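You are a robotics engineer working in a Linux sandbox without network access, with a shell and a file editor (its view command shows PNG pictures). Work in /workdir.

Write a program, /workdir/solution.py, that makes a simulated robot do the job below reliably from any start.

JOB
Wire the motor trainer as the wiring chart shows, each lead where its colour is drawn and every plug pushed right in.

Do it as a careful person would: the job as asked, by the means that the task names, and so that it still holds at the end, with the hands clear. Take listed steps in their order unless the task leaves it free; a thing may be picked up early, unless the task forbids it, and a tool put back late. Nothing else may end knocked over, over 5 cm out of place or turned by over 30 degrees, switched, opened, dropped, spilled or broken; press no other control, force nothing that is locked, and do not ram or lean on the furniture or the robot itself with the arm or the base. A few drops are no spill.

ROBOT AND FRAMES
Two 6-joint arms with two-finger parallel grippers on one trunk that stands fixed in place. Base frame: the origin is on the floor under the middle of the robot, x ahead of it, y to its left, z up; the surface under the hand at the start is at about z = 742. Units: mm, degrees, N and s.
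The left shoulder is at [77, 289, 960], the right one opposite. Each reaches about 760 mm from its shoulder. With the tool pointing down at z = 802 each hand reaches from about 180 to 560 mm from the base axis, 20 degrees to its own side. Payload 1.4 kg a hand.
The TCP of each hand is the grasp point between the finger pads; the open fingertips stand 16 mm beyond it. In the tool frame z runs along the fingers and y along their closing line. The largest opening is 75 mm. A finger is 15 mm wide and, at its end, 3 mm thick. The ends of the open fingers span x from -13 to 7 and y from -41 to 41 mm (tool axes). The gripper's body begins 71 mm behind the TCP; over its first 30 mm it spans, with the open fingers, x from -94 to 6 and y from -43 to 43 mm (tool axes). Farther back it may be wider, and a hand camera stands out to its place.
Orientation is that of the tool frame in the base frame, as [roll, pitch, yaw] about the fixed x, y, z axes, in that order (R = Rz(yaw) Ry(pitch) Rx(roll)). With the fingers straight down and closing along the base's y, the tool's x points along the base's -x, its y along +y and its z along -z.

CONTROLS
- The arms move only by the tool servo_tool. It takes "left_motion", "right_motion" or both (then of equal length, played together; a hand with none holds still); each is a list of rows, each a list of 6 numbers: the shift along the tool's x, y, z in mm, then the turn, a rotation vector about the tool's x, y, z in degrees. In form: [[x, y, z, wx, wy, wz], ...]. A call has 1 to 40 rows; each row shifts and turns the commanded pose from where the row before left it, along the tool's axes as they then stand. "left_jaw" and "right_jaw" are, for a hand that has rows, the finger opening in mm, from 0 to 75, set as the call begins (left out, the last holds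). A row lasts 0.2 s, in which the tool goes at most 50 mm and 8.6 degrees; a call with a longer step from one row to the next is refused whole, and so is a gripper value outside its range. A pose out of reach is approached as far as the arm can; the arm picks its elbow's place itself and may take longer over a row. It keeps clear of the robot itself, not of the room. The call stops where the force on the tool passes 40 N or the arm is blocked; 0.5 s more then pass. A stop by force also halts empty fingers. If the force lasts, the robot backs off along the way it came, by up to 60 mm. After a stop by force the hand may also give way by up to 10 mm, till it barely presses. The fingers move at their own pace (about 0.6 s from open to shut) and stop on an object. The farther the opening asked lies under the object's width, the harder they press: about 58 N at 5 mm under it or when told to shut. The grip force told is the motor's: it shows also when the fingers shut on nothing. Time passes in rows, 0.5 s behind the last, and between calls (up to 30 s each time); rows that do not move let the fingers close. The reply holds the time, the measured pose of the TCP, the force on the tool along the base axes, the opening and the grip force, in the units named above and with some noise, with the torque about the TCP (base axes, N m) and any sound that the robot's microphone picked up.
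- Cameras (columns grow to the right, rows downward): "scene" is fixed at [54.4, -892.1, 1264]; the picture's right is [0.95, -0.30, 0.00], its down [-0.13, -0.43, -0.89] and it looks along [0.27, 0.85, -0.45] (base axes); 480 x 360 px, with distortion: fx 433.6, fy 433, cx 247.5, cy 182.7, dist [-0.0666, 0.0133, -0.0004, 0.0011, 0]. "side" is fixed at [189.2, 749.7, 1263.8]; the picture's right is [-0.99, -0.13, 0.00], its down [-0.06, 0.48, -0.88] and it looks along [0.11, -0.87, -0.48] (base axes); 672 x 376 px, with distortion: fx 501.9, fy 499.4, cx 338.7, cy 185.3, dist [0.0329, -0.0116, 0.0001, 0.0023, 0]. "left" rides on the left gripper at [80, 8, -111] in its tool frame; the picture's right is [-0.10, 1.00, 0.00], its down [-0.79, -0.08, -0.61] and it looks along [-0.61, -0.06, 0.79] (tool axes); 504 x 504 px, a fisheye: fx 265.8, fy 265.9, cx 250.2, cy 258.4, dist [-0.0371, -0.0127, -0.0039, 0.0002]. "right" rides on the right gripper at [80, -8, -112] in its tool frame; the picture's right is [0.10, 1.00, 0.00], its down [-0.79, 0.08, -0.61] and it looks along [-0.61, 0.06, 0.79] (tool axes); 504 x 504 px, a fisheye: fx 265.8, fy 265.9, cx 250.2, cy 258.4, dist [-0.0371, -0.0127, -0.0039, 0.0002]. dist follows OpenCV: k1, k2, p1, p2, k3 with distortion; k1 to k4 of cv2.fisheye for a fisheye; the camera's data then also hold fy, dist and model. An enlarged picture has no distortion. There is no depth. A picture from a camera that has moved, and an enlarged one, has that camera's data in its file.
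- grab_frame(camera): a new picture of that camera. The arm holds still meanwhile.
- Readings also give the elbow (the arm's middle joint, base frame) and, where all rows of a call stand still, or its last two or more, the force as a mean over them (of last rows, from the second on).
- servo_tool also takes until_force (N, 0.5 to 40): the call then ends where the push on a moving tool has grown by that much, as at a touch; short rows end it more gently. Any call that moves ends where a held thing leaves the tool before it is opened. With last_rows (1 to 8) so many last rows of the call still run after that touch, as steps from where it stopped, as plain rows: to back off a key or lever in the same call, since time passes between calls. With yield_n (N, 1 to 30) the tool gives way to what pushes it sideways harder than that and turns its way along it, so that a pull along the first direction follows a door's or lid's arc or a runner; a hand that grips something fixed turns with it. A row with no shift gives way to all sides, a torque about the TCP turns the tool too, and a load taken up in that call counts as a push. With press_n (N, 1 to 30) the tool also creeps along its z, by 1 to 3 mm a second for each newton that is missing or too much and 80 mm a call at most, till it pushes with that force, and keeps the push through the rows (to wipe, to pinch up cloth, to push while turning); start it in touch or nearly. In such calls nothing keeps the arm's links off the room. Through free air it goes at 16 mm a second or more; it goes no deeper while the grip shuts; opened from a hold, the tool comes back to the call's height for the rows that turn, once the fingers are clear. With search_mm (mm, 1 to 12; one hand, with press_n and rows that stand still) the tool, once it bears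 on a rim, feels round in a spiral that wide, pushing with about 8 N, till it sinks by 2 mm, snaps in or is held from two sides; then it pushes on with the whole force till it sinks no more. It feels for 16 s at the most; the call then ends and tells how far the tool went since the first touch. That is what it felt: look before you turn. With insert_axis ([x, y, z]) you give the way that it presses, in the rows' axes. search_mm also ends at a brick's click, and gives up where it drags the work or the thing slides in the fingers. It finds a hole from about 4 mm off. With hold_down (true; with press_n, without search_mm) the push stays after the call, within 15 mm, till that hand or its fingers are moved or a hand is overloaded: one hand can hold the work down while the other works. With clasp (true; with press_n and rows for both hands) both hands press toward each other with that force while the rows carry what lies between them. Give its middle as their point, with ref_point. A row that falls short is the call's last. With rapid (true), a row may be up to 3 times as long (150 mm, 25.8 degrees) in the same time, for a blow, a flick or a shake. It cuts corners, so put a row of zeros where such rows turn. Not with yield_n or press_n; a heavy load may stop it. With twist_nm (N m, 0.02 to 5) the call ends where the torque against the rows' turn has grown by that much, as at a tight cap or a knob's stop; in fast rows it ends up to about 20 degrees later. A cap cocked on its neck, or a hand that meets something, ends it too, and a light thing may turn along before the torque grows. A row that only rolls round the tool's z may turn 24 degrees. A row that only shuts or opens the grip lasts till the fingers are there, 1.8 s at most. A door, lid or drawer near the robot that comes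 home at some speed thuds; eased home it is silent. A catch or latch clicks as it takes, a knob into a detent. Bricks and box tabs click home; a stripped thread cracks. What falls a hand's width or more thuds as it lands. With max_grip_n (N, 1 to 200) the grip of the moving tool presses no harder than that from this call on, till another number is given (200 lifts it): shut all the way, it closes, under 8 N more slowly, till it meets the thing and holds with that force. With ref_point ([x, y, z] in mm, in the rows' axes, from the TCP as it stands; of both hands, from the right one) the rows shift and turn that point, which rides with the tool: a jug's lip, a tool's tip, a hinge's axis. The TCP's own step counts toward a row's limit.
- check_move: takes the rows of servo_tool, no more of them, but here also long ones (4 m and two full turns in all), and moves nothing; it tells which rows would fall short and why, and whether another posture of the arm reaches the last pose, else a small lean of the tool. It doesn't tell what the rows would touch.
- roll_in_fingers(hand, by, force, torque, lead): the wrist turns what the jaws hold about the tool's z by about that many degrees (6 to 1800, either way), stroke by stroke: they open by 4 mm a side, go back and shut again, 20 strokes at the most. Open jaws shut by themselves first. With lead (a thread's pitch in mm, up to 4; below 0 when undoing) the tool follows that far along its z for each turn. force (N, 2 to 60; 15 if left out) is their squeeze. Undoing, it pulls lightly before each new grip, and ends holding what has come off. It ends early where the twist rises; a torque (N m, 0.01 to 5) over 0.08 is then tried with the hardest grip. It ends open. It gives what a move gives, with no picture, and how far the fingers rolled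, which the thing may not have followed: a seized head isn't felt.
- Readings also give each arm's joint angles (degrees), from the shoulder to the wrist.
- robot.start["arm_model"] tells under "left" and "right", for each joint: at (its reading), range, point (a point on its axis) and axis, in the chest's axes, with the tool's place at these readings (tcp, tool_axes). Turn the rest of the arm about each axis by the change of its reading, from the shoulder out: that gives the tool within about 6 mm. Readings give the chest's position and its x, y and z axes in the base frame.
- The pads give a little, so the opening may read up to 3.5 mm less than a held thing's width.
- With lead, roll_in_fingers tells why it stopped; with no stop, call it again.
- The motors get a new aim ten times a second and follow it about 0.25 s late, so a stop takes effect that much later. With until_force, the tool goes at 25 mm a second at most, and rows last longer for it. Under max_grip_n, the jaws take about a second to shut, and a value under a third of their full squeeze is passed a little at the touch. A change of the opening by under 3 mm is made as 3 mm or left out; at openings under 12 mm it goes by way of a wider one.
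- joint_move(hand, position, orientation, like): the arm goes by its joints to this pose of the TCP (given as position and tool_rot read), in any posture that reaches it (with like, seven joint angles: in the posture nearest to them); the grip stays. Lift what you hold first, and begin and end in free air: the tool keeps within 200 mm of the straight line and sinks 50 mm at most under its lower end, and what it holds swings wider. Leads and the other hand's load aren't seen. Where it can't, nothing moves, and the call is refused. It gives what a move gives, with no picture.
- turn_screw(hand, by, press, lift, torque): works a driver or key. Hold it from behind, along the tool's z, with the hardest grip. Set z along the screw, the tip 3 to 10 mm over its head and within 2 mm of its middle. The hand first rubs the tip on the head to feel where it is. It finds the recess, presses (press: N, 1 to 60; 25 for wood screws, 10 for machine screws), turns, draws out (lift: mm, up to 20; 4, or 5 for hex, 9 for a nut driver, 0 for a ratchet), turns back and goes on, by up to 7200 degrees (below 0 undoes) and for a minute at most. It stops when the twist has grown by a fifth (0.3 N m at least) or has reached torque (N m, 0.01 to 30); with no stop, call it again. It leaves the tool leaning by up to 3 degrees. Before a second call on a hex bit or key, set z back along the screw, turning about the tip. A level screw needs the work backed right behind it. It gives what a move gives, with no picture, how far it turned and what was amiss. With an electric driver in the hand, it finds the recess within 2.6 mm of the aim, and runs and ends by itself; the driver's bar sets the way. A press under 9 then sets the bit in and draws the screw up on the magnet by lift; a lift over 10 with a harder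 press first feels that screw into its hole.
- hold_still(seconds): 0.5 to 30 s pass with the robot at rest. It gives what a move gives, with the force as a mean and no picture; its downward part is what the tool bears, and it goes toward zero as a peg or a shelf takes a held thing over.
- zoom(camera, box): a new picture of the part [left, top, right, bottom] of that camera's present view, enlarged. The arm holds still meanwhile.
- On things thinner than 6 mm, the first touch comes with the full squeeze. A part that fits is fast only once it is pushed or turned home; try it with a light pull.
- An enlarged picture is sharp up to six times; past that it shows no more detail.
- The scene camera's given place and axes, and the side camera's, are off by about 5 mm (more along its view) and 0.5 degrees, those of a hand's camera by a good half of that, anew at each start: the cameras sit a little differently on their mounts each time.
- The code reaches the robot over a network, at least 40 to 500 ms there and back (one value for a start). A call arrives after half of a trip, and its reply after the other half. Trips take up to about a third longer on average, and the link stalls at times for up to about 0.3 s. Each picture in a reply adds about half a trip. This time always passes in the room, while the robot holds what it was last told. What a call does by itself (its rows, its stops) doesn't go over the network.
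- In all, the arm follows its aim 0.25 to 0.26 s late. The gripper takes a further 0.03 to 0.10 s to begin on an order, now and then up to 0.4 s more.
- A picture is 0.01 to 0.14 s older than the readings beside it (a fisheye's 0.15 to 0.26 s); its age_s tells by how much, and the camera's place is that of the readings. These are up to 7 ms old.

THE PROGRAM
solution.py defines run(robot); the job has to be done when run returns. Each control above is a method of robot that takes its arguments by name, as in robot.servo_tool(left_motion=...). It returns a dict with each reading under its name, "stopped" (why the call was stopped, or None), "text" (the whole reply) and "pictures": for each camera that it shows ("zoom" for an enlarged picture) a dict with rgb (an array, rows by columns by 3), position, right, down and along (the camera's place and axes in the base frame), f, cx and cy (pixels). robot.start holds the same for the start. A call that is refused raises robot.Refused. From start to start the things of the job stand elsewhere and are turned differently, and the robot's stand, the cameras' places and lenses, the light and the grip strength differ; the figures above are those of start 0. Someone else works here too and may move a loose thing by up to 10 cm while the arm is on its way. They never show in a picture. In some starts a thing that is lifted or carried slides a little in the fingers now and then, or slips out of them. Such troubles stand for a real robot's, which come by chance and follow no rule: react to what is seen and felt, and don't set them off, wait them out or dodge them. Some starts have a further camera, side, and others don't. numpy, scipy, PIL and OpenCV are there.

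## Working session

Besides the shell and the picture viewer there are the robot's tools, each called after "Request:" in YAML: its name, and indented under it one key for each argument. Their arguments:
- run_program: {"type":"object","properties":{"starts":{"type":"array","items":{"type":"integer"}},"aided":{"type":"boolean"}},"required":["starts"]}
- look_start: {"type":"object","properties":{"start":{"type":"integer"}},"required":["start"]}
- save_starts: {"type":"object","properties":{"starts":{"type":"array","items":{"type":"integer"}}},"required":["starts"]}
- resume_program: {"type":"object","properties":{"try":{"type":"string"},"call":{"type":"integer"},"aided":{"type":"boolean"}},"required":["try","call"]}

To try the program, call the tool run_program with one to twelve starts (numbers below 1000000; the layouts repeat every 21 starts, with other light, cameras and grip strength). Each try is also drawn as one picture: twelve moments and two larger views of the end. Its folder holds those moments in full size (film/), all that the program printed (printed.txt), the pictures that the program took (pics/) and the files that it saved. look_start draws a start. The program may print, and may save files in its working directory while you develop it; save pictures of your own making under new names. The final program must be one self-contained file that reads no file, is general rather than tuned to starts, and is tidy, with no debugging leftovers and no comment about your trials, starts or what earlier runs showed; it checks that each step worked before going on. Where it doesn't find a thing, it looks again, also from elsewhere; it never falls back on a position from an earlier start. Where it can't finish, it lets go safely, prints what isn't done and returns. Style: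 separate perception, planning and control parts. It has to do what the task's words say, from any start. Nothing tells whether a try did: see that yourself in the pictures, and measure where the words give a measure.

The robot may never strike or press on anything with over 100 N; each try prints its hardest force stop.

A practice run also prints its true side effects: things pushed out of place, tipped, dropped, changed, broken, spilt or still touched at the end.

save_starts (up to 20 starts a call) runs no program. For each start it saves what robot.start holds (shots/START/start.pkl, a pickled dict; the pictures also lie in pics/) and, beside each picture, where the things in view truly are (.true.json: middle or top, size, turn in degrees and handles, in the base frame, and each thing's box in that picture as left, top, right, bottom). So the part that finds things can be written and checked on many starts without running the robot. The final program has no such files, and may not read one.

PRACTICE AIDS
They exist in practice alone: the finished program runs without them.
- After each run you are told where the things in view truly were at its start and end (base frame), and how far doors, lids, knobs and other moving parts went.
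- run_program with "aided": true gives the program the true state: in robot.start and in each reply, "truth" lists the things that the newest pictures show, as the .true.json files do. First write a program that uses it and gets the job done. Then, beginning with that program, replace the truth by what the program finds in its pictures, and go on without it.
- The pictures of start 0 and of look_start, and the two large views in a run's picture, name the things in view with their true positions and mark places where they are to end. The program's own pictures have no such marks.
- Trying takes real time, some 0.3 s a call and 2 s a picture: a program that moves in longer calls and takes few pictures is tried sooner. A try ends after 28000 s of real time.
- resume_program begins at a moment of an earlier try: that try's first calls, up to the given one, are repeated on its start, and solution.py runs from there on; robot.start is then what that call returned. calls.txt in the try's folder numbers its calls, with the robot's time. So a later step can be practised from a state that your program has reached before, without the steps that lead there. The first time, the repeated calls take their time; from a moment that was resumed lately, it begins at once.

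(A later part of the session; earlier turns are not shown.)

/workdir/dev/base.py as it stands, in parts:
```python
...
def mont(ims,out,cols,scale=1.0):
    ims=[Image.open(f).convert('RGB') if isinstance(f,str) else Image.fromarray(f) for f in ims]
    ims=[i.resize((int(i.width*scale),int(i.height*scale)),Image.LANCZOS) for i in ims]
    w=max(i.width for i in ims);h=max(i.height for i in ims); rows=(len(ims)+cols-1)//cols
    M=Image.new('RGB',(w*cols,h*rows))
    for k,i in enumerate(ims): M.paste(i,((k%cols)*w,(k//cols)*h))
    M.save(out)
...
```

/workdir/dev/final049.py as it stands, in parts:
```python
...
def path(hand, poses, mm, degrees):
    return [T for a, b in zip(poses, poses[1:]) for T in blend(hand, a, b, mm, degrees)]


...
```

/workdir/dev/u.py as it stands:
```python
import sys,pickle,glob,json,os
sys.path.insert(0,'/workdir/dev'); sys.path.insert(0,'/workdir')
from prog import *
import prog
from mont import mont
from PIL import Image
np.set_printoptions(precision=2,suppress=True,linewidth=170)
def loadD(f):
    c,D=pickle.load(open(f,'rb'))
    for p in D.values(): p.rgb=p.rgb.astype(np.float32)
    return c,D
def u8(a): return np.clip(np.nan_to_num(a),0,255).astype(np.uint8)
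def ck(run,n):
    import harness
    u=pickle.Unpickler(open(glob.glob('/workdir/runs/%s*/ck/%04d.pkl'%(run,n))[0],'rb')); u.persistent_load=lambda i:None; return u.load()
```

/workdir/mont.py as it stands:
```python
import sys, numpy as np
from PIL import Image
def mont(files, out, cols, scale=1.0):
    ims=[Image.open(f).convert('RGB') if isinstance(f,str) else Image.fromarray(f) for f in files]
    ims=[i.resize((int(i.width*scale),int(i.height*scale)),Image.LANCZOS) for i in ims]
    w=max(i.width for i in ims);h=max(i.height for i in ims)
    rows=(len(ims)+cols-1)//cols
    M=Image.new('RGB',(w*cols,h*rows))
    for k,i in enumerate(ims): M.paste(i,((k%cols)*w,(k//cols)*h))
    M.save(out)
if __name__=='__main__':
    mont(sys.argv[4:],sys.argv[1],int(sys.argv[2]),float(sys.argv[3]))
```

Request:
run_program:
  starts: [171,172,173,175,176,179,181,182,186,189,190,191]
  aided: false

```text
start 171: the program ran to its end; ended at 4311 s after 2195 calls; force stops 1, the hardest at 43 N; side effects: none; picture: runs/049_start171/film.png
truly, at the start (base frame, mm): red patch lead middle [320.0, 318.0, 745.0]; red plug middle [308.0, 222.0, 748.0], turned 6.0 degrees; red plug middle [349.0, 226.0, 748.0], turned 6.0 degrees; black patch lead middle [421.0, 268.0, 745.0]; black plug middle [388.0, 177.0, 748.0], turned -6.0 degrees; black plug middle [429.0, 172.0, 748.0], turned 169.0 degrees; yellow patch lead middle [545.0, 288.0, 745.0]; yellow plug middle [499.0, 203.0, 748.0], turned -14.0 degrees; yellow plug middle [539.0, 192.0, 748.0], turned -14.0 degrees; green patch lead middle [377.0, -335.0, 746.0]; green plug middle [316.0, -252.0, 748.0], turned 25.0 degrees; green plug middle [359.0, -247.0, 748.0], turned 28.0 degrees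; blue patch lead middle [429.0, -326.0, 746.0]; blue plug middle [400.0, -241.0, 748.0], turned -140.0 degrees; blue plug middle [438.0, -222.0, 748.0], turned -175.0 degrees; orange patch lead middle [515.0, -321.0, 745.0]
truly, at the end (base frame, mm): red patch lead middle [363.0, -75.0, 821.0]; red plug middle [361.0, -97.0, 804.0], turned 14.0 degrees; red plug middle [332.0, -5.0, 803.0], turned -120.0 degrees; black patch lead middle [341.0, -114.0, 824.0]; black plug middle [317.0, -105.0, 803.0], turned 112.0 degrees; black plug middle [339.0, -44.0, 803.0], turned -142.0 degrees; yellow patch lead middle [218.0, -83.0, 825.0]; yellow plug middle [258.0, -115.0, 803.0], turned -79.0 degrees; yellow plug middle [242.0, -20.0, 803.0], turned -89.0 degrees; green patch lead middle [270.0, -111.0, 821.0]; green plug middle [266.0, -160.0, 803.0], turned 176.0 degrees; green plug middle [248.0, -60.0, 803.0], turned 179.0 degrees; blue patch lead middle [262.0, -151.0, 787.0]; blue plug middle [368.0, -142.0, 805.0], turned 79.0 degrees; blue plug middle [216.0, -150.0, 657.0], turned 90.0 degrees; orange patch lead middle [351.0, -250.0, 820.0]
Not done: the orange plug is not in OUT 2

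start 172: the program ran to its end; ended at 2469 s after 1210 calls; force stops 0; side effects: none; picture: runs/049_start172/film.png
truly, at the start (base frame, mm): red patch lead middle [311.0, 260.0, 745.0]; red plug middle [293.0, 164.0, 748.0], turned 3.0 degrees; red plug middle [335.0, 165.0, 748.0], turned 3.0 degrees; black patch lead middle [448.0, 214.0, 745.0]; black plug middle [405.0, 128.0, 748.0], turned -12.0 degrees; black plug middle [446.0, 118.0, 748.0], turned 163.0 degrees; yellow patch lead middle [525.0, 263.0, 745.0]; yellow plug middle [507.0, 167.0, 748.0], turned 3.0 degrees; yellow plug middle [549.0, 169.0, 748.0], turned 4.0 degrees; green patch lead middle [366.0, -405.0, 746.0]; green plug middle [321.0, -316.0, 748.0], turned 16.0 degrees; green plug middle [355.0, -312.0, 748.0], turned 18.0 degrees; blue patch lead middle [415.0, -380.0, 747.0]; blue plug middle [400.0, -286.0, 748.0], turned -1.0 degrees; blue plug middle [441.0, -285.0, 748.0], turned -5.0 degrees; orange patch lead middle [522.0, -422.0, 745.0]
truly, at the end (base frame, mm): red patch lead middle [505.0, 8.0, 834.0]; red plug middle [479.0, -57.0, 803.0], turned 168.0 degrees; red plug middle [462.0, 38.0, 803.0], turned -153.0 degrees; black patch lead middle [493.0, -52.0, 842.0]; black plug middle [435.0, -59.0, 803.0], turned 73.0 degrees; black plug middle [464.0, -2.0, 803.0], turned -5.0 degrees; yellow patch lead middle [338.0, -22.0, 858.0]; yellow plug middle [375.0, -62.0, 803.0], turned -178.0 degrees; yellow plug middle [370.0, 33.0, 803.0], turned -67.0 degrees; green patch lead middle [398.0, -18.0, 818.0]; green plug middle [372.0, -6.0, 803.0], turned 63.0 degrees; green plug middle [378.0, -108.0, 803.0], turned -31.0 degrees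; blue patch lead middle [395.0, -134.0, 836.0]; blue plug middle [380.0, -164.0, 803.0], turned -20.0 degrees; blue plug middle [481.0, -103.0, 803.0], turned -16.0 degrees; orange patch lead middle [406.0, -135.0, 844.0]

start 173: the program ran to its end; ended at 1440 s after 893 calls; force stops 0; side effects: none; picture: runs/049_start173/film.png
truly, at the start (base frame, mm): red patch lead middle [413.0, 271.0, 745.0]; red plug middle [416.0, 174.0, 748.0], turned 15.0 degrees; red plug middle [456.0, 184.0, 748.0], turned 15.0 degrees; black patch lead middle [527.0, 280.0, 745.0]; black plug middle [507.0, 186.0, 748.0], turned 2.0 degrees; black plug middle [549.0, 186.0, 748.0], turned 176.0 degrees; yellow patch lead middle [699.0, 265.0, 745.0]; yellow plug middle [665.0, 174.0, 748.0], turned -6.0 degrees; yellow plug middle [706.0, 168.0, 748.0], turned -6.0 degrees; green patch lead middle [457.0, -347.0, 747.0]; green plug middle [422.0, -255.0, 748.0], turned -170.0 degrees; green plug middle [462.0, -252.0, 748.0], turned -173.0 degrees; blue patch lead middle [508.0, -361.0, 746.0]; blue plug middle [497.0, -266.0, 748.0], turned 176.0 degrees; blue plug middle [539.0, -269.0, 748.0], turned 173.0 degrees; orange patch lead middle [605.0, -366.0, 745.0]
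truly, at the end (base frame, mm): red patch lead middle [514.0, 28.0, 824.0]; red plug middle [531.0, 86.0, 803.0], turned 14.0 degrees; red plug middle [554.0, -8.0, 803.0], turned -41.0 degrees; black patch lead middle [481.0, 25.0, 825.0]; black plug middle [536.0, 46.0, 803.0], turned -7.0 degrees; black plug middle [511.0, -13.0, 803.0], turned 5.0 degrees; yellow patch lead middle [402.0, 16.0, 852.0]; yellow plug middle [439.0, 75.0, 803.0], turned -24.0 degrees; yellow plug middle [451.0, -20.0, 803.0], turned -32.0 degrees; green patch lead middle [460.0, 21.0, 842.0]; green plug middle [457.0, -66.0, 803.0], turned 171.0 degrees; green plug middle [444.0, 35.0, 803.0], turned 138.0 degrees; blue patch lead middle [500.0, -58.0, 825.0]; blue plug middle [560.0, -54.0, 803.0], turned -58.0 degrees; blue plug middle [463.0, -121.0, 803.0], turned -162.0 degrees; orange patch lead middle [456.0, -92.0, 847.0]

start 175: the program ran to its end; ended at 1037 s after 709 calls; force stops 0; side effects: none; picture: runs/049_start175/film.png
truly, at the start (base frame, mm): red patch lead middle [258.0, 338.0, 745.0]; red plug middle [235.0, 244.0, 748.0], turned -1.0 degrees; red plug middle [277.0, 243.0, 748.0], turned -1.0 degrees; black patch lead middle [361.0, 355.0, 745.0]; black plug middle [345.0, 260.0, 748.0], turned 5.0 degrees; black plug middle [386.0, 262.0, 748.0], turned 179.0 degrees; yellow patch lead middle [503.0, 325.0, 745.0]; yellow plug middle [468.0, 234.0, 748.0], turned -7.0 degrees; yellow plug middle [509.0, 228.0, 748.0], turned -7.0 degrees; green patch lead middle [312.0, -320.0, 745.0]; green plug middle [272.0, -232.0, 748.0], turned -169.0 degrees; green plug middle [313.0, -223.0, 748.0], turned 13.0 degrees; blue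 patch lead middle [401.0, -288.0, 745.0]; blue plug middle [361.0, -199.0, 748.0], turned 12.0 degrees; blue plug middle [402.0, -191.0, 748.0], turned -169.0 degrees; orange patch lead middle [479.0, -286.0, 745.0]
truly, at the end (base frame, mm): red patch lead middle [384.0, 60.0, 831.0]; red plug middle [406.0, 41.0, 803.0], turned -1.0 degrees; red plug middle [392.0, 137.0, 803.0], turned -132.0 degrees; black patch lead middle [345.0, 46.0, 830.0]; black plug middle [362.0, 40.0, 803.0], turned 97.0 degrees; black plug middle [393.0, 97.0, 803.0], turned -126.0 degrees; yellow patch lead middle [269.0, 85.0, 829.0]; yellow plug middle [302.0, 39.0, 803.0], turned 133.0 degrees; yellow plug middle [300.0, 135.0, 803.0], turned -57.0 degrees; green patch lead middle [269.0, 39.0, 873.0]; green plug middle [303.0, -7.0, 803.0], turned -33.0 degrees; green plug middle [301.0, 95.0, 803.0], turned -77.0 degrees; blue patch lead middle [336.0, 3.0, 864.0]; blue plug middle [304.0, -63.0, 803.0], turned -146.0 degrees; blue plug middle [407.0, -5.0, 803.0], turned 150.0 degrees; orange patch lead middle [351.0, -83.0, 878.0]

start 176: the program ran to its end; ended at 1683 s after 996 calls; force stops 0; side effects: none; picture: runs/049_start176/film.png
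truly, at the start (base frame, mm): red patch lead middle [248.0, 224.0, 745.0]; red plug middle [217.0, 132.0, 748.0], turned -5.0 degrees; red plug middle [259.0, 128.0, 748.0], turned -6.0 degrees; black patch lead middle [307.0, 225.0, 745.0]; black plug middle [299.0, 129.0, 748.0], turned 9.0 degrees; black plug middle [341.0, 135.0, 748.0], turned -176.0 degrees; yellow patch lead middle [431.0, 243.0, 745.0]; yellow plug middle [419.0, 147.0, 748.0], turned 7.0 degrees; yellow plug middle [460.0, 151.0, 748.0], turned 7.0 degrees; green patch lead middle [248.0, -383.0, 745.0]; green plug middle [226.0, -288.0, 748.0], turned 180.0 degrees; green plug middle [268.0, -288.0, 748.0], turned 2.0 degrees; blue patch lead middle [339.0, -406.0, 745.0]; blue plug middle [319.0, -311.0, 748.0], turned 0.0 degrees; blue plug middle [361.0, -311.0, 748.0], turned 179.0 degrees; orange patch lead middle [400.0, -369.0, 745.0]
truly, at the end (base frame, mm): red patch lead middle [383.0, -9.0, 825.0]; red plug middle [369.0, 43.0, 803.0], turned -59.0 degrees; red plug middle [384.0, -52.0, 803.0], turned -98.0 degrees; black patch lead middle [328.0, -4.0, 834.0]; black plug middle [370.0, 3.0, 803.0], turned -134.0 degrees; black plug middle [340.0, -54.0, 803.0], turned -113.0 degrees; yellow patch lead middle [263.0, -6.0, 829.0]; yellow plug middle [280.0, -56.0, 803.0], turned 108.0 degrees; yellow plug middle [277.0, 40.0, 803.0], turned -132.0 degrees; green patch lead middle [284.0, -49.0, 821.0]; green plug middle [282.0, -102.0, 803.0], turned -32.0 degrees; green plug middle [278.0, 0.0, 803.0], turned -133.0 degrees; blue patch lead middle [337.0, -97.0, 831.0]; blue plug middle [386.0, -98.0, 803.0], turned -144.0 degrees; blue plug middle [284.0, -158.0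, 803.0], turned -135.0 degrees; orange patch lead middle [295.0, -139.0, 873.0]

start 179: the program ran to its end; ended at 1661 s after 927 calls; force stops 0; side effects: none; picture: runs/049_start179/film.png
truly, at the start (base frame, mm): red patch lead middle [403.0, 345.0, 746.0]; red plug middle [342.0, 263.0, 748.0], turned 152.0 degrees; red plug middle [383.0, 256.0, 748.0], turned 151.0 degrees; black patch lead middle [456.0, 359.0, 746.0]; black plug middle [428.0, 269.0, 748.0], turned -3.0 degrees; black plug middle [465.0, 262.0, 748.0], turned -8.0 degrees; yellow patch lead middle [657.0, 314.0, 745.0]; yellow plug middle [601.0, 237.0, 748.0], turned -24.0 degrees; yellow plug middle [638.0, 218.0, 748.0], turned 146.0 degrees; green patch lead middle [362.0, -312.0, 745.0]; green plug middle [343.0, -217.0, 748.0], turned 177.0 degrees; green plug middle [385.0, -218.0, 748.0], turned -1.0 degrees; blue patch lead middle [497.0, -293.0, 745.0]; blue plug middle [445.0, -212.0, 748.0], turned 21.0 degrees; blue plug middle [484.0, -197.0, 748.0], turned -160.0 degrees; orange patch lead middle [599.0, -305.0, 745.0]
truly, at the end (base frame, mm): red patch lead middle [533.0, 109.0, 828.0]; red plug middle [533.0, 30.0, 803.0], turned 108.0 degrees; red plug middle [527.0, 127.0, 803.0], turned -170.0 degrees; black patch lead middle [518.0, 14.0, 824.0]; black plug middle [525.0, 87.0, 803.0], turned 75.0 degrees; black plug middle [489.0, 33.0, 803.0], turned 27.0 degrees; yellow patch lead middle [437.0, 96.0, 819.0]; yellow plug middle [429.0, 37.0, 803.0], turned -131.0 degrees; yellow plug middle [436.0, 133.0, 803.0], turned -119.0 degrees; green patch lead middle [398.0, 69.0, 849.0]; green plug middle [426.0, -8.0, 803.0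], turned -39.0 degrees; green plug middle [433.0, 93.0, 803.0], turned -152.0 degrees; blue patch lead middle [458.0, -4.0, 831.0]; blue plug middle [530.0, -16.0, 803.0], turned -42.0 degrees; blue plug middle [422.0, -64.0, 803.0], turned -147.0 degrees; orange patch lead middle [445.0, -39.0, 833.0]

start 181: the program ran to its end; ended at 1200 s after 721 calls; force stops 0; side effects: none; picture: runs/049_start181/film.png
truly, at the start (base frame, mm): red patch lead middle [330.0, 290.0, 745.0]; red plug middle [290.0, 202.0, 748.0], turned -11.0 degrees; red plug middle [331.0, 193.0, 748.0], turned -11.0 degrees; black patch lead middle [419.0, 300.0, 745.0]; black plug middle [376.0, 214.0, 748.0], turned -12.0 degrees; black plug middle [417.0, 204.0, 748.0], turned 162.0 degrees; yellow patch lead middle [539.0, 268.0, 745.0]; yellow plug middle [553.0, 172.0, 748.0], turned 22.0 degrees; yellow plug middle [592.0, 187.0, 748.0], turned 23.0 degrees; green patch lead middle [336.0, -317.0, 745.0]; green plug middle [295.0, -228.0, 748.0], turned -170.0 degrees; green plug middle [337.0, -221.0, 748.0], turned 11.0 degrees; blue patch lead middle [399.0, -341.0, 745.0]; blue plug middle [399.0, -247.0, 748.0], turned 170.0 degrees; blue plug middle [438.0, -250.0, 748.0], turned -11.0 degrees; orange patch lead middle [467.0, -350.0, 745.0]
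truly, at the end (base frame, mm): red patch lead middle [513.0, 44.0, 865.0]; red plug middle [478.0, -9.0, 803.0], turned 166.0 degrees; red plug middle [470.0, 87.0, 803.0], turned -138.0 degrees; black patch lead middle [427.0, 55.0, 830.0]; black plug middle [434.0, -7.0, 803.0], turned -178.0 degrees; black plug middle [468.0, 48.0, 803.0], turned -14.0 degrees; yellow patch lead middle [358.0, 24.0, 826.0]; yellow plug middle [378.0, 91.0, 803.0], turned -123.0 degrees; yellow plug middle [374.0, -5.0, 803.0], turned -58.0 degrees; green patch lead middle [360.0, 29.0, 836.0]; green plug middle [376.0, 51.0, 803.0], turned 19.0 degrees; green plug middle [372.0, -51.0, 803.0], turned -38.0 degrees; blue patch lead middle [407.0, -47.0, 869.0]; blue plug middle [370.0, -106.0, 803.0], turned -37.0 degrees; blue plug middle [476.0, -55.0, 803.0], turned 129.0 degrees; orange patch lead middle [385.0, -89.0, 873.0]

start 182: the program ran to its end; ended at 1165 s after 713 calls; force stops 0; side effects: none; picture: runs/049_start182/film.png
truly, at the start (base frame, mm): red patch lead middle [308.0, 398.0, 745.0]; red plug middle [278.0, 305.0, 748.0], turned -5.0 degrees; red plug middle [320.0, 301.0, 748.0], turned -5.0 degrees; black patch lead middle [372.0, 368.0, 745.0]; black plug middle [352.0, 273.0, 748.0], turned 1.0 degrees; black plug middle [394.0, 273.0, 748.0], turned 179.0 degrees; yellow patch lead middle [478.0, 417.0, 745.0]; yellow plug middle [442.0, 327.0, 748.0], turned -8.0 degrees; yellow plug middle [484.0, 320.0, 748.0], turned -7.0 degrees; green patch lead middle [296.0, -268.0, 745.0]; green plug middle [259.0, -178.0, 748.0], turned -172.0 degrees; green plug middle [301.0, -171.0, 748.0], turned 10.0 degrees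; blue patch lead middle [378.0, -237.0, 745.0]; blue plug middle [359.0, -142.0, 748.0], turned -1.0 degrees; blue plug middle [401.0, -143.0, 748.0], turned 178.0 degrees; orange patch lead middle [478.0, -248.0, 745.0]
truly, at the end (base frame, mm): red patch lead middle [398.0, 125.0, 821.0]; red plug middle [410.0, 191.0, 803.0], turned -120.0 degrees; red plug middle [427.0, 96.0, 803.0], turned 163.0 degrees; black patch lead middle [407.0, 80.0, 829.0]; black plug middle [383.0, 93.0, 803.0], turned 139.0 degrees; black plug middle [412.0, 151.0, 803.0], turned -135.0 degrees; yellow patch lead middle [282.0, 125.0, 849.0]; yellow plug middle [323.0, 90.0, 803.0], turned -90.0 degrees; yellow plug middle [318.0, 186.0, 803.0], turned -73.0 degrees; green patch lead middle [283.0, 102.0, 870.0]; green plug middle [325.0, 44.0, 803.0], turned -23.0 degrees; green plug middle [320.0, 146.0, 803.0], turned -77.0 degrees; blue patch lead middle [390.0, 47.0, 863.0]; blue plug middle [329.0, -12.0, 803.0], turned -141.0 degrees; blue plug middle [429.0, 50.0, 803.0], turned -90.0 degrees; orange patch lead middle [367.0, -15.0, 891.0]

start 186: the program ran to its end; ended at 1682 s after 855 calls; force stops 0; side effects: none; picture: runs/049_start186/film.png
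truly, at the start (base frame, mm): red patch lead middle [403.0, 350.0, 745.0]; red plug middle [356.0, 265.0, 748.0], turned 162.0 degrees; red plug middle [396.0, 253.0, 748.0], turned -146.0 degrees; black patch lead middle [392.0, 250.0, 745.0]; black plug middle [341.0, 169.0, 748.0], turned -16.0 degrees; black plug middle [380.0, 154.0, 748.0], turned 11.0 degrees; yellow patch lead middle [589.0, 314.0, 745.0]; yellow plug middle [607.0, 218.0, 748.0], turned 24.0 degrees; yellow plug middle [645.0, 235.0, 748.0], turned 25.0 degrees; green patch lead middle [404.0, -292.0, 745.0]; green plug middle [361.0, -205.0, 748.0], turned -167.0 degrees; green plug middle [401.0, -195.0, 748.0], turned 15.0 degrees; blue patch lead middle [492.0, -309.0, 746.0]; blue plug middle [456.0, -217.0, 748.0], turned 8.0 degrees; blue plug middle [492.0, -215.0, 748.0], turned 9.0 degrees; orange patch lead middle [544.0, -298.0, 747.0]
truly, at the end (base frame, mm): red patch lead middle [578.0, 90.0, 887.0]; red plug middle [562.0, 36.0, 803.0], turned 170.0 degrees; red plug middle [548.0, 132.0, 803.0], turned 3.0 degrees; black patch lead middle [504.0, 86.0, 829.0]; black plug middle [518.0, 36.0, 803.0], turned -172.0 degrees; black plug middle [549.0, 92.0, 803.0], turned -5.0 degrees; yellow patch lead middle [474.0, 112.0, 863.0]; yellow plug middle [456.0, 130.0, 803.0], turned -130.0 degrees; yellow plug middle [458.0, 35.0, 803.0], turned -26.0 degrees; green patch lead middle [472.0, 69.0, 832.0]; green plug middle [459.0, -11.0, 803.0], turned -54.0 degrees; green plug middle [457.0, 90.0, 803.0], turned 167.0 degrees; blue patch lead middle [503.0, -8.0, 822.0]; blue plug middle [563.0, -10.0, 803.0], turned 85.0 degrees; blue plug middle [460.0, -68.0, 803.0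], turned -131.0 degrees; orange patch lead middle [481.0, -54.0, 856.0]

start 189: the program ran to its end; ended at 1202 s after 717 calls; force stops 0; side effects: none; picture: runs/049_start189/film.png
truly, at the start (base frame, mm): red patch lead middle [292.0, 246.0, 745.0]; red plug middle [250.0, 157.0, 748.0], turned 162.0 degrees; red plug middle [290.0, 151.0, 748.0], turned 164.0 degrees; black patch lead middle [350.0, 220.0, 745.0]; black plug middle [329.0, 127.0, 748.0], turned -4.0 degrees; black plug middle [370.0, 125.0, 748.0], turned 2.0 degrees; yellow patch lead middle [534.0, 247.0, 745.0]; yellow plug middle [467.0, 177.0, 748.0], turned -29.0 degrees; yellow plug middle [503.0, 155.0, 748.0], turned -29.0 degrees; green patch lead middle [274.0, -375.0, 745.0]; green plug middle [234.0, -287.0, 748.0], turned -169.0 degrees; green plug middle [275.0, -278.0, 748.0], turned 13.0 degrees; blue patch lead middle [358.0, -416.0, 745.0]; blue plug middle [352.0, -319.0, 748.0], turned -9.0 degrees; blue plug middle [394.0, -326.0, 748.0], turned 170.0 degrees; orange patch lead middle [425.0, -369.0, 745.0]
truly, at the end (base frame, mm): red patch lead middle [399.0, -21.0, 819.0]; red plug middle [415.0, 47.0, 803.0], turned -109.0 degrees; red plug middle [437.0, -47.0, 803.0], turned 161.0 degrees; black patch lead middle [371.0, -5.0, 826.0]; black plug middle [393.0, -52.0, 803.0], turned -146.0 degrees; black plug middle [419.0, 7.0, 803.0], turned -1.0 degrees; yellow patch lead middle [303.0, -19.0, 827.0]; yellow plug middle [334.0, -58.0, 803.0], turned 83.0 degrees; yellow plug middle [323.0, 37.0, 803.0], turned -88.0 degrees; green patch lead middle [352.0, -24.0, 827.0]; green plug middle [339.0, -104.0, 803.0], turned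 -63.0 degrees; green plug middle [327.0, -3.0, 803.0], turned -110.0 degrees; blue patch lead middle [396.0, -100.0, 827.0]; blue plug middle [442.0, -93.0, 803.0], turned 64.0 degrees; blue plug middle [345.0, -160.0, 803.0], turned -131.0 degrees; orange patch lead middle [361.0, -141.0, 875.0]

start 190: the program ran to its end; ended at 1642 s after 850 calls; force stops 0; side effects: none; picture: runs/049_start190/film.png
truly, at the start (base frame, mm): red patch lead middle [196.0, 220.0, 745.0]; red plug middle [195.0, 123.0, 748.0], turned 12.0 degrees; red plug middle [236.0, 131.0, 748.0], turned 12.0 degrees; black patch lead middle [311.0, 227.0, 745.0]; black plug middle [274.0, 138.0, 748.0], turned -8.0 degrees; black plug middle [315.0, 130.0, 748.0], turned 166.0 degrees; yellow patch lead middle [461.0, 249.0, 745.0]; yellow plug middle [430.0, 157.0, 748.0], turned -5.0 degrees; yellow plug middle [471.0, 153.0, 748.0], turned -4.0 degrees; green patch lead middle [226.0, -417.0, 745.0]; green plug middle [210.0, -321.0, 748.0], turned 176.0 degrees; green plug middle [252.0, -324.0, 748.0], turned -3.0 degrees; blue patch lead middle [289.0, -407.0, 745.0]; blue plug middle [287.0, -310.0, 748.0], turned -10.0 degrees; blue plug middle [328.0, -318.0, 748.0], turned 169.0 degrees; orange patch lead middle [419.0, -384.0, 745.0]
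truly, at the end (base frame, mm): red patch lead middle [374.0, -51.0, 828.0]; red plug middle [385.0, -67.0, 803.0], turned 8.0 degrees; red plug middle [387.0, 30.0, 803.0], turned -138.0 degrees; black patch lead middle [327.0, -56.0, 823.0]; black plug middle [382.0, -10.0, 803.0], turned -118.0 degrees; black plug middle [342.0, -60.0, 803.0], turned -106.0 degrees; yellow patch lead middle [262.0, 0.0, 810.0]; yellow plug middle [282.0, -52.0, 803.0], turned -172.0 degrees; yellow plug middle [296.0, 43.0, 803.0], turned -77.0 degrees; green patch lead middle [299.0, -75.0, 852.0]; green plug middle [291.0, 4.0, 803.0], turned -61.0 degrees; green plug middle [276.0, -97.0, 803.0], turned -32.0 degrees; blue patch lead middle [306.0, -88.0, 846.0]; blue plug middle [268.0, -152.0, 803.0], turned 106.0 degrees; blue plug middle [379.0, -112.0, 803.0], turned 142.0 degrees; orange patch lead middle [304.0, -140.0, 885.0]

start 191: the program ran to its end; ended at 1332 s after 767 calls; force stops 0; side effects: none; picture: runs/049_start191/film.png
truly, at the start (base frame, mm): red patch lead middle [311.0, 361.0, 745.0]; red plug middle [314.0, 264.0, 748.0], turned 15.0 degrees; red plug middle [354.0, 274.0, 748.0], turned 15.0 degrees; black patch lead middle [442.0, 322.0, 745.0]; black plug middle [418.0, 228.0, 748.0], turned 0.0 degrees; black plug middle [460.0, 227.0, 748.0], turned 174.0 degrees; yellow patch lead middle [507.0, 318.0, 745.0]; yellow plug middle [509.0, 221.0, 748.0], turned 15.0 degrees; yellow plug middle [550.0, 231.0, 748.0], turned 15.0 degrees; green patch lead middle [335.0, -299.0, 745.0]; green plug middle [296.0, -210.0, 748.0], turned -170.0 degrees; green plug middle [337.0, -203.0, 748.0], turned 12.0 degrees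; blue patch lead middle [401.0, -311.0, 745.0]; blue plug middle [381.0, -216.0, 748.0], turned 0.0 degrees; blue plug middle [423.0, -216.0, 748.0], turned 179.0 degrees; orange patch lead middle [491.0, -317.0, 745.0]
truly, at the end (base frame, mm): red patch lead middle [502.0, 51.0, 818.0]; red plug middle [496.0, 129.0, 803.0], turned 54.0 degrees; red plug middle [501.0, 32.0, 803.0], turned -160.0 degrees; black patch lead middle [440.0, 44.0, 831.0]; black plug middle [493.0, 89.0, 803.0], turned 16.0 degrees; black plug middle [457.0, 35.0, 803.0], turned -102.0 degrees; yellow patch lead middle [363.0, 83.0, 845.0]; yellow plug middle [397.0, 40.0, 803.0], turned -166.0 degrees; yellow plug middle [404.0, 136.0, 803.0], turned -86.0 degrees; green patch lead middle [415.0, 74.0, 851.0]; green plug middle [401.0, 96.0, 803.0], turned 115.0 degrees; green plug middle [394.0, -6.0, 803.0], turned -34.0 degrees; blue patch lead middle [425.0, 2.0, 857.0]; blue plug middle [389.0, -62.0, 803.0], turned -34.0 degrees; blue plug middle [497.0, -14.0, 803.0], turned 111.0 degrees; orange patch lead middle [399.0, -40.0, 866.0]
```

```bash
cd /workdir; cmp solution.py dev/final049.py && echo same; for d in runs/049_*; do echo $d $(cat $d/printed.txt | head -3) $(ls $d/pics | wc -l); done; cat zs; cat hp; head -5 runs/049_start171/calls.txt; ls runs/049_start171 runs/049_start171/film
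```

```text
same
runs/049_start171 Not done: the orange plug is not in OUT 2 1482
runs/049_start172 614
runs/049_start173 426
runs/049_start175 312
runs/049_start176 444
runs/049_start179 450
runs/049_start181 322
runs/049_start182 344
runs/049_start186 418
runs/049_start189 318
runs/049_start190 418
runs/049_start191 342
#!/bin/bash
# zs RUN N COLS SIZE : last N zoom pictures
cd /workdir/dev; python3 -c "
from u import *
F=sorted(glob.glob('/workdir/runs/$1*/pics/*zoom.png'),key=lambda f:int(os.path.basename(f).split('_')[0]))
mont([cv2.resize(np.array(Image.open(f).convert('RGB')),($4,$4),interpolation=cv2.INTER_AREA) for f in F[-$2:]],'/workdir/v/a.png',$3)"
#!/usr/bin/env python3
# hp COLS SIZE run:call ... : zoom pictures at or before calls
import sys,numpy as np,cv2
from PIL import Image
from pic import files
from mont import mont
ims=[];C={}
for a in sys.argv[3:]:
    r,c=a.split(':'); r=r if '_' in r else r
    F=C.setdefault(r,files(r)); k=max(x for x in F if x<=int(c)); im=Image.open(F[k]).convert('RGB'); s=int(sys.argv[2])
    im=np.array(im.resize((s,s*im.height//im.width),Image.LANCZOS)); cv2.putText(im,a.split('start')[-1],(4,16),0,0.5,(255,0,255),1); ims.append(im)
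mont(ims,'/workdir/v/a.png',int(sys.argv[1]))
1 2.6 s servo_tool
2 3.7 s servo_tool
3 7.0 s servo_tool
4 7.2 s grab_frame
5 9.9 s servo_tool
runs/049_start171:
calls.txt
film
film.png
pics
printed.txt
solution.py

runs/049_start171/film:
00_0s.png
01_91s.png
02_187s.png
03_464s.png
04_790s.png
05_1088s.png
06_1499s.png
07_2045s.png
08_2656s.png
09_3271s.png
10_3825s.png
11_4311s.png
```

View /workdir/runs/049_start171/film.png

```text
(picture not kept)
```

```bash
cd /workdir/dev; cat > /tmp/rv.py <<'EOF'
from u import *
import sys,json
ims=[]
for r in sys.argv[2:]:
    F=sorted(glob.glob('/workdir/runs/%s/pics/*.png'%r),key=lambda f:int(os.path.basename(f).split('_')[0]))
    # last burst of zooms after the last right-hand wide picture
    idx=[i for i,f in enumerate(F) if f.endswith('right.png')]
    for i in idx[::-1]:
        z=[]
        for f in F[i+1:]:
            if not f.endswith('zoom.png'): break
            z.append(f)
        if len(z)>=5: break
    for f in [F[i]]+z[:5]:
        im=cv2.resize(np.array(Image.open(f).convert('RGB')),(int(sys.argv[1]),)*2,interpolation=cv2.INTER_AREA)
        cv2.putText(im,r[-3:]+':'+os.path.basename(f).split('_')[0],(4,16),0,0.5,(255,0,255),1); ims.append(im)
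mont(ims,'/workdir/v/a.png',6)
EOF
cp /tmp/rv.py rv.py; python3 rv.py 250 049_start172 049_start173 049_start175 049_start176 049_start179 049_start181
```

```text
(no output)
```

View /workdir/v/a.png

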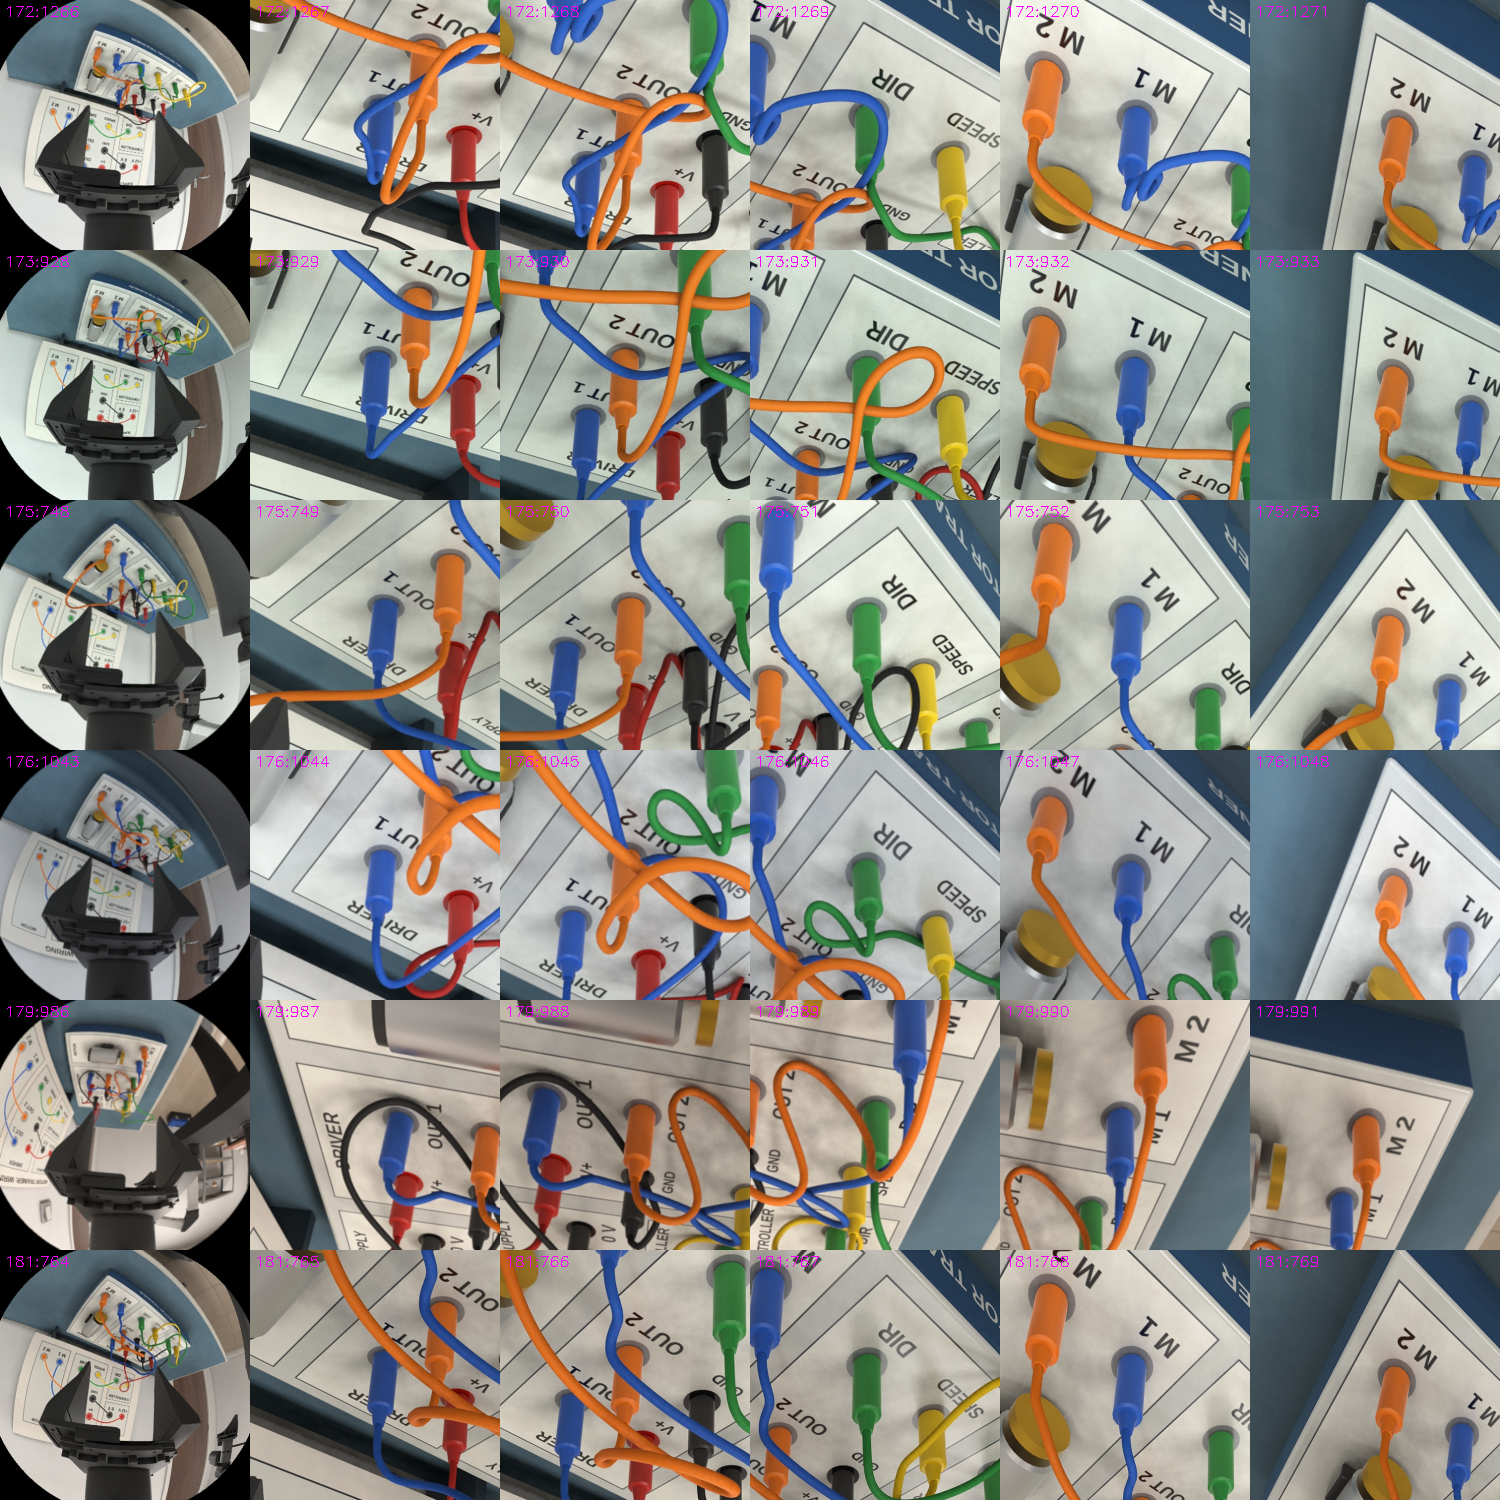

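```bash
cd /workdir/dev; python3 rv.py 250 049_start182 049_start186 049_start189 049_start190 049_start191
```

```text
(no output)
```

View /workdir/v/a.png

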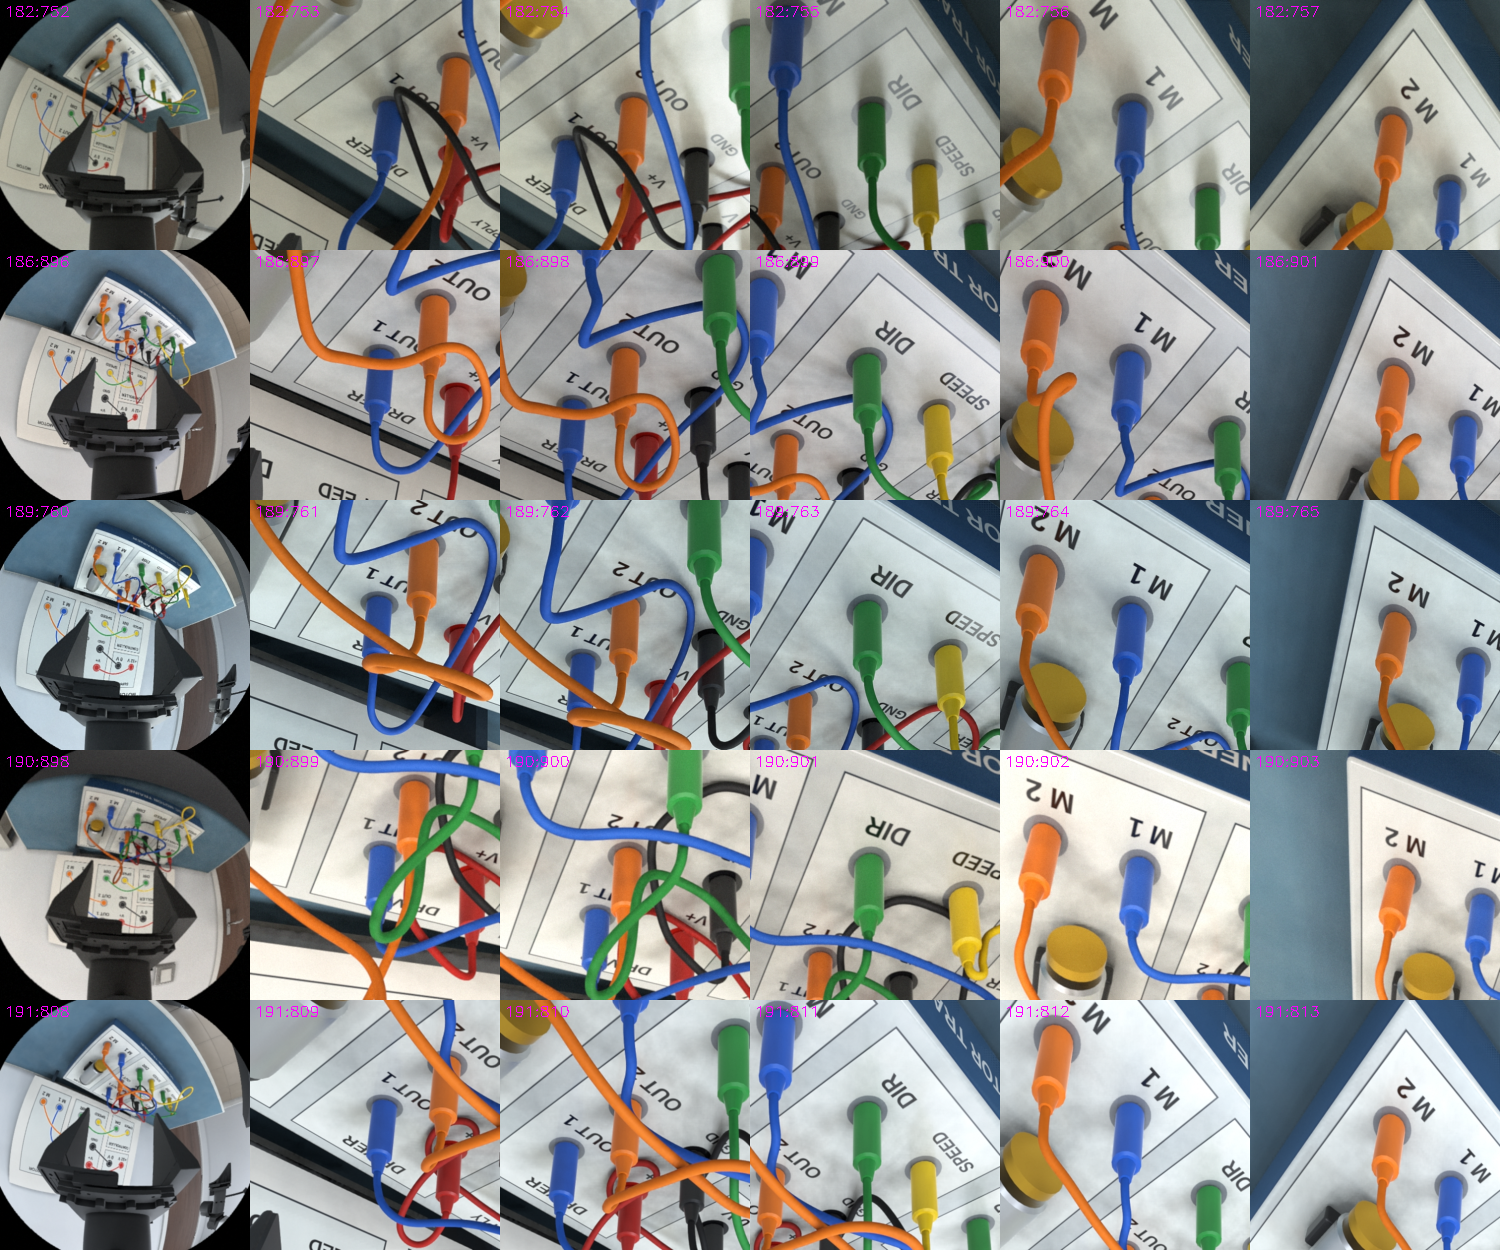

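```bash
cd /workdir; awk '$2>1080 && $2<1510' runs/049_start171/calls.txt | sed -n '1p;$p'; cat > dev/wd.py <<'EOF'
# wd.py RUN from to COLS SIZE [max]: wide pictures between calls, labelled by call
from u import *
import sys
r=sys.argv[1]; a,b,cols,s=map(int,sys.argv[2:6]); kind=sys.argv[6] if len(sys.argv)>6 else 'wide'
C=[l.split() for l in open('/workdir/runs/%s/calls.txt'%r)]
P=[c for c in C if c[3] in('grab_frame','zoom')]
F=sorted(glob.glob('/workdir/runs/%s/pics/*.png'%r),key=lambda f:int(os.path.basename(f).split('_')[0]))
F=[f for f in F if not os.path.basename(f).startswith('000')]
assert len(F)==len(P),(len(F),len(P))
ims=[]
for c,f in zip(P,F):
    if a<=int(c[0])<=b and (kind=='all' or (kind=='zoom')==(c[3]=='zoom')):
        im=cv2.resize(np.array(Image.open(f).convert('RGB')),(s,s),interpolation=cv2.INTER_AREA)
        cv2.putText(im,c[0]+' '+c[1]+'s '+f[-9:-4],(4,16),0,0.5,(255,0,255),1); ims.append(im)
print(len(ims)); mont(ims[:48],'/workdir/v/a.png',cols)
EOF
cd dev; python3 wd.py 049_start171 700 960 8 200
```

```text
632 1080.4 s servo_tool
850 1499.7 s zoom
49
```

```bash
cd /workdir/dev; python3 wd.py 049_start171 620 860 8 210
```

```text
27
```

View /workdir/v/a.png

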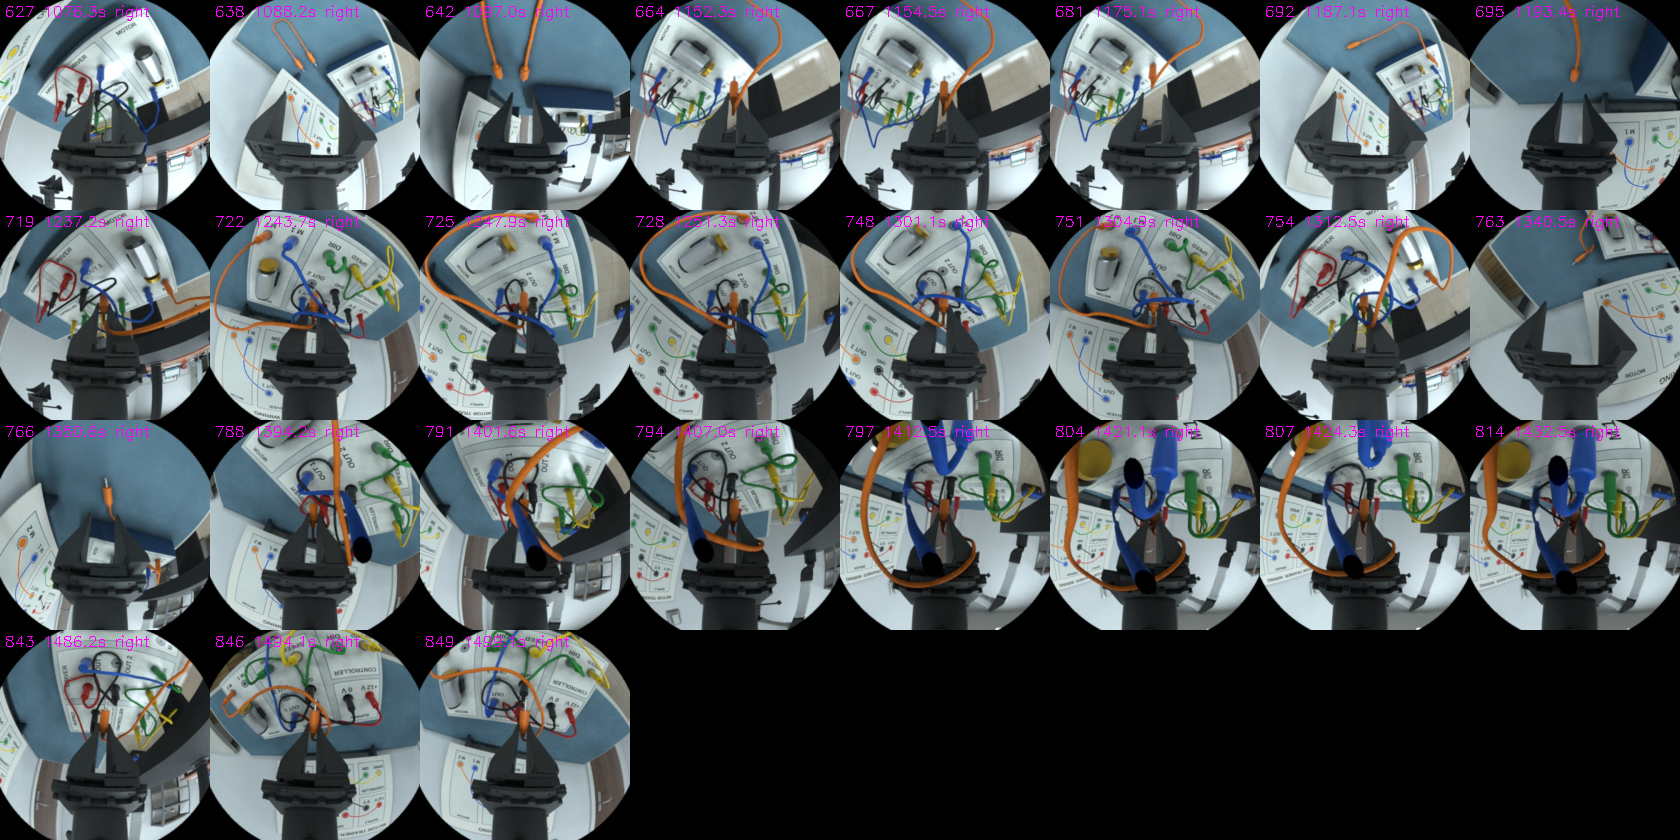

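```bash
cd /workdir/dev; sed -n '726,790p' ../runs/049_start171/calls.txt | awk '{printf "%s:%s:%s ", $1,$2,substr($4,1,1)}'; python3 wd.py 049_start171 748 790 3 500
```

```text
726:1248.2:z 727:1251.2:s 728:1251.3:g 729:1252.6:s 730:1253.7:s 731:1254.6:s 732:1255.6:s 733:1256.5:s 734:1258.0:s 735:1260.3:s 736:1262.4:s 737:1265.7:s 738:1269.0:s 739:1272.7:s 740:1276.4:s 741:1281.1:s 742:1285.6:s 743:1289.3:s 744:1293.0:s 745:1296.7:s 746:1298.4:s 747:1300.9:s 748:1301.1:g 749:1301.4:z 750:1304.7:s 751:1304.9:g 752:1305.2:z 753:1312.4:s 754:1312.5:g 755:1312.9:z 756:1315.1:s 757:1331.9:s 758:1333.6:s 759:1335.1:s 760:1336.5:s 761:1338.3:s 762:1340.4:s 763:1340.5:g 764:1341.1:z 765:1350.4:s 766:1350.6:g 767:1351.0:z 768:1352.2:s 769:1353.3:s 770:1354.2:s 771:1355.1:s 772:1359.2:s 773:1360.5:s 774:1362.2:s 775:1370.2:s 776:1371.5:s 777:1372.7:s 778:1375.3:s 779:1376.5:s 780:1378.6:s 781:1380.7:s 782:1382.8:s 783:1383.9:s 784:1385.0:s 785:1386.2:s 786:1387.7:s 787:1394.1:s 788:1394.2:g 789:1394.9:z 790:1401.4:s 6
```

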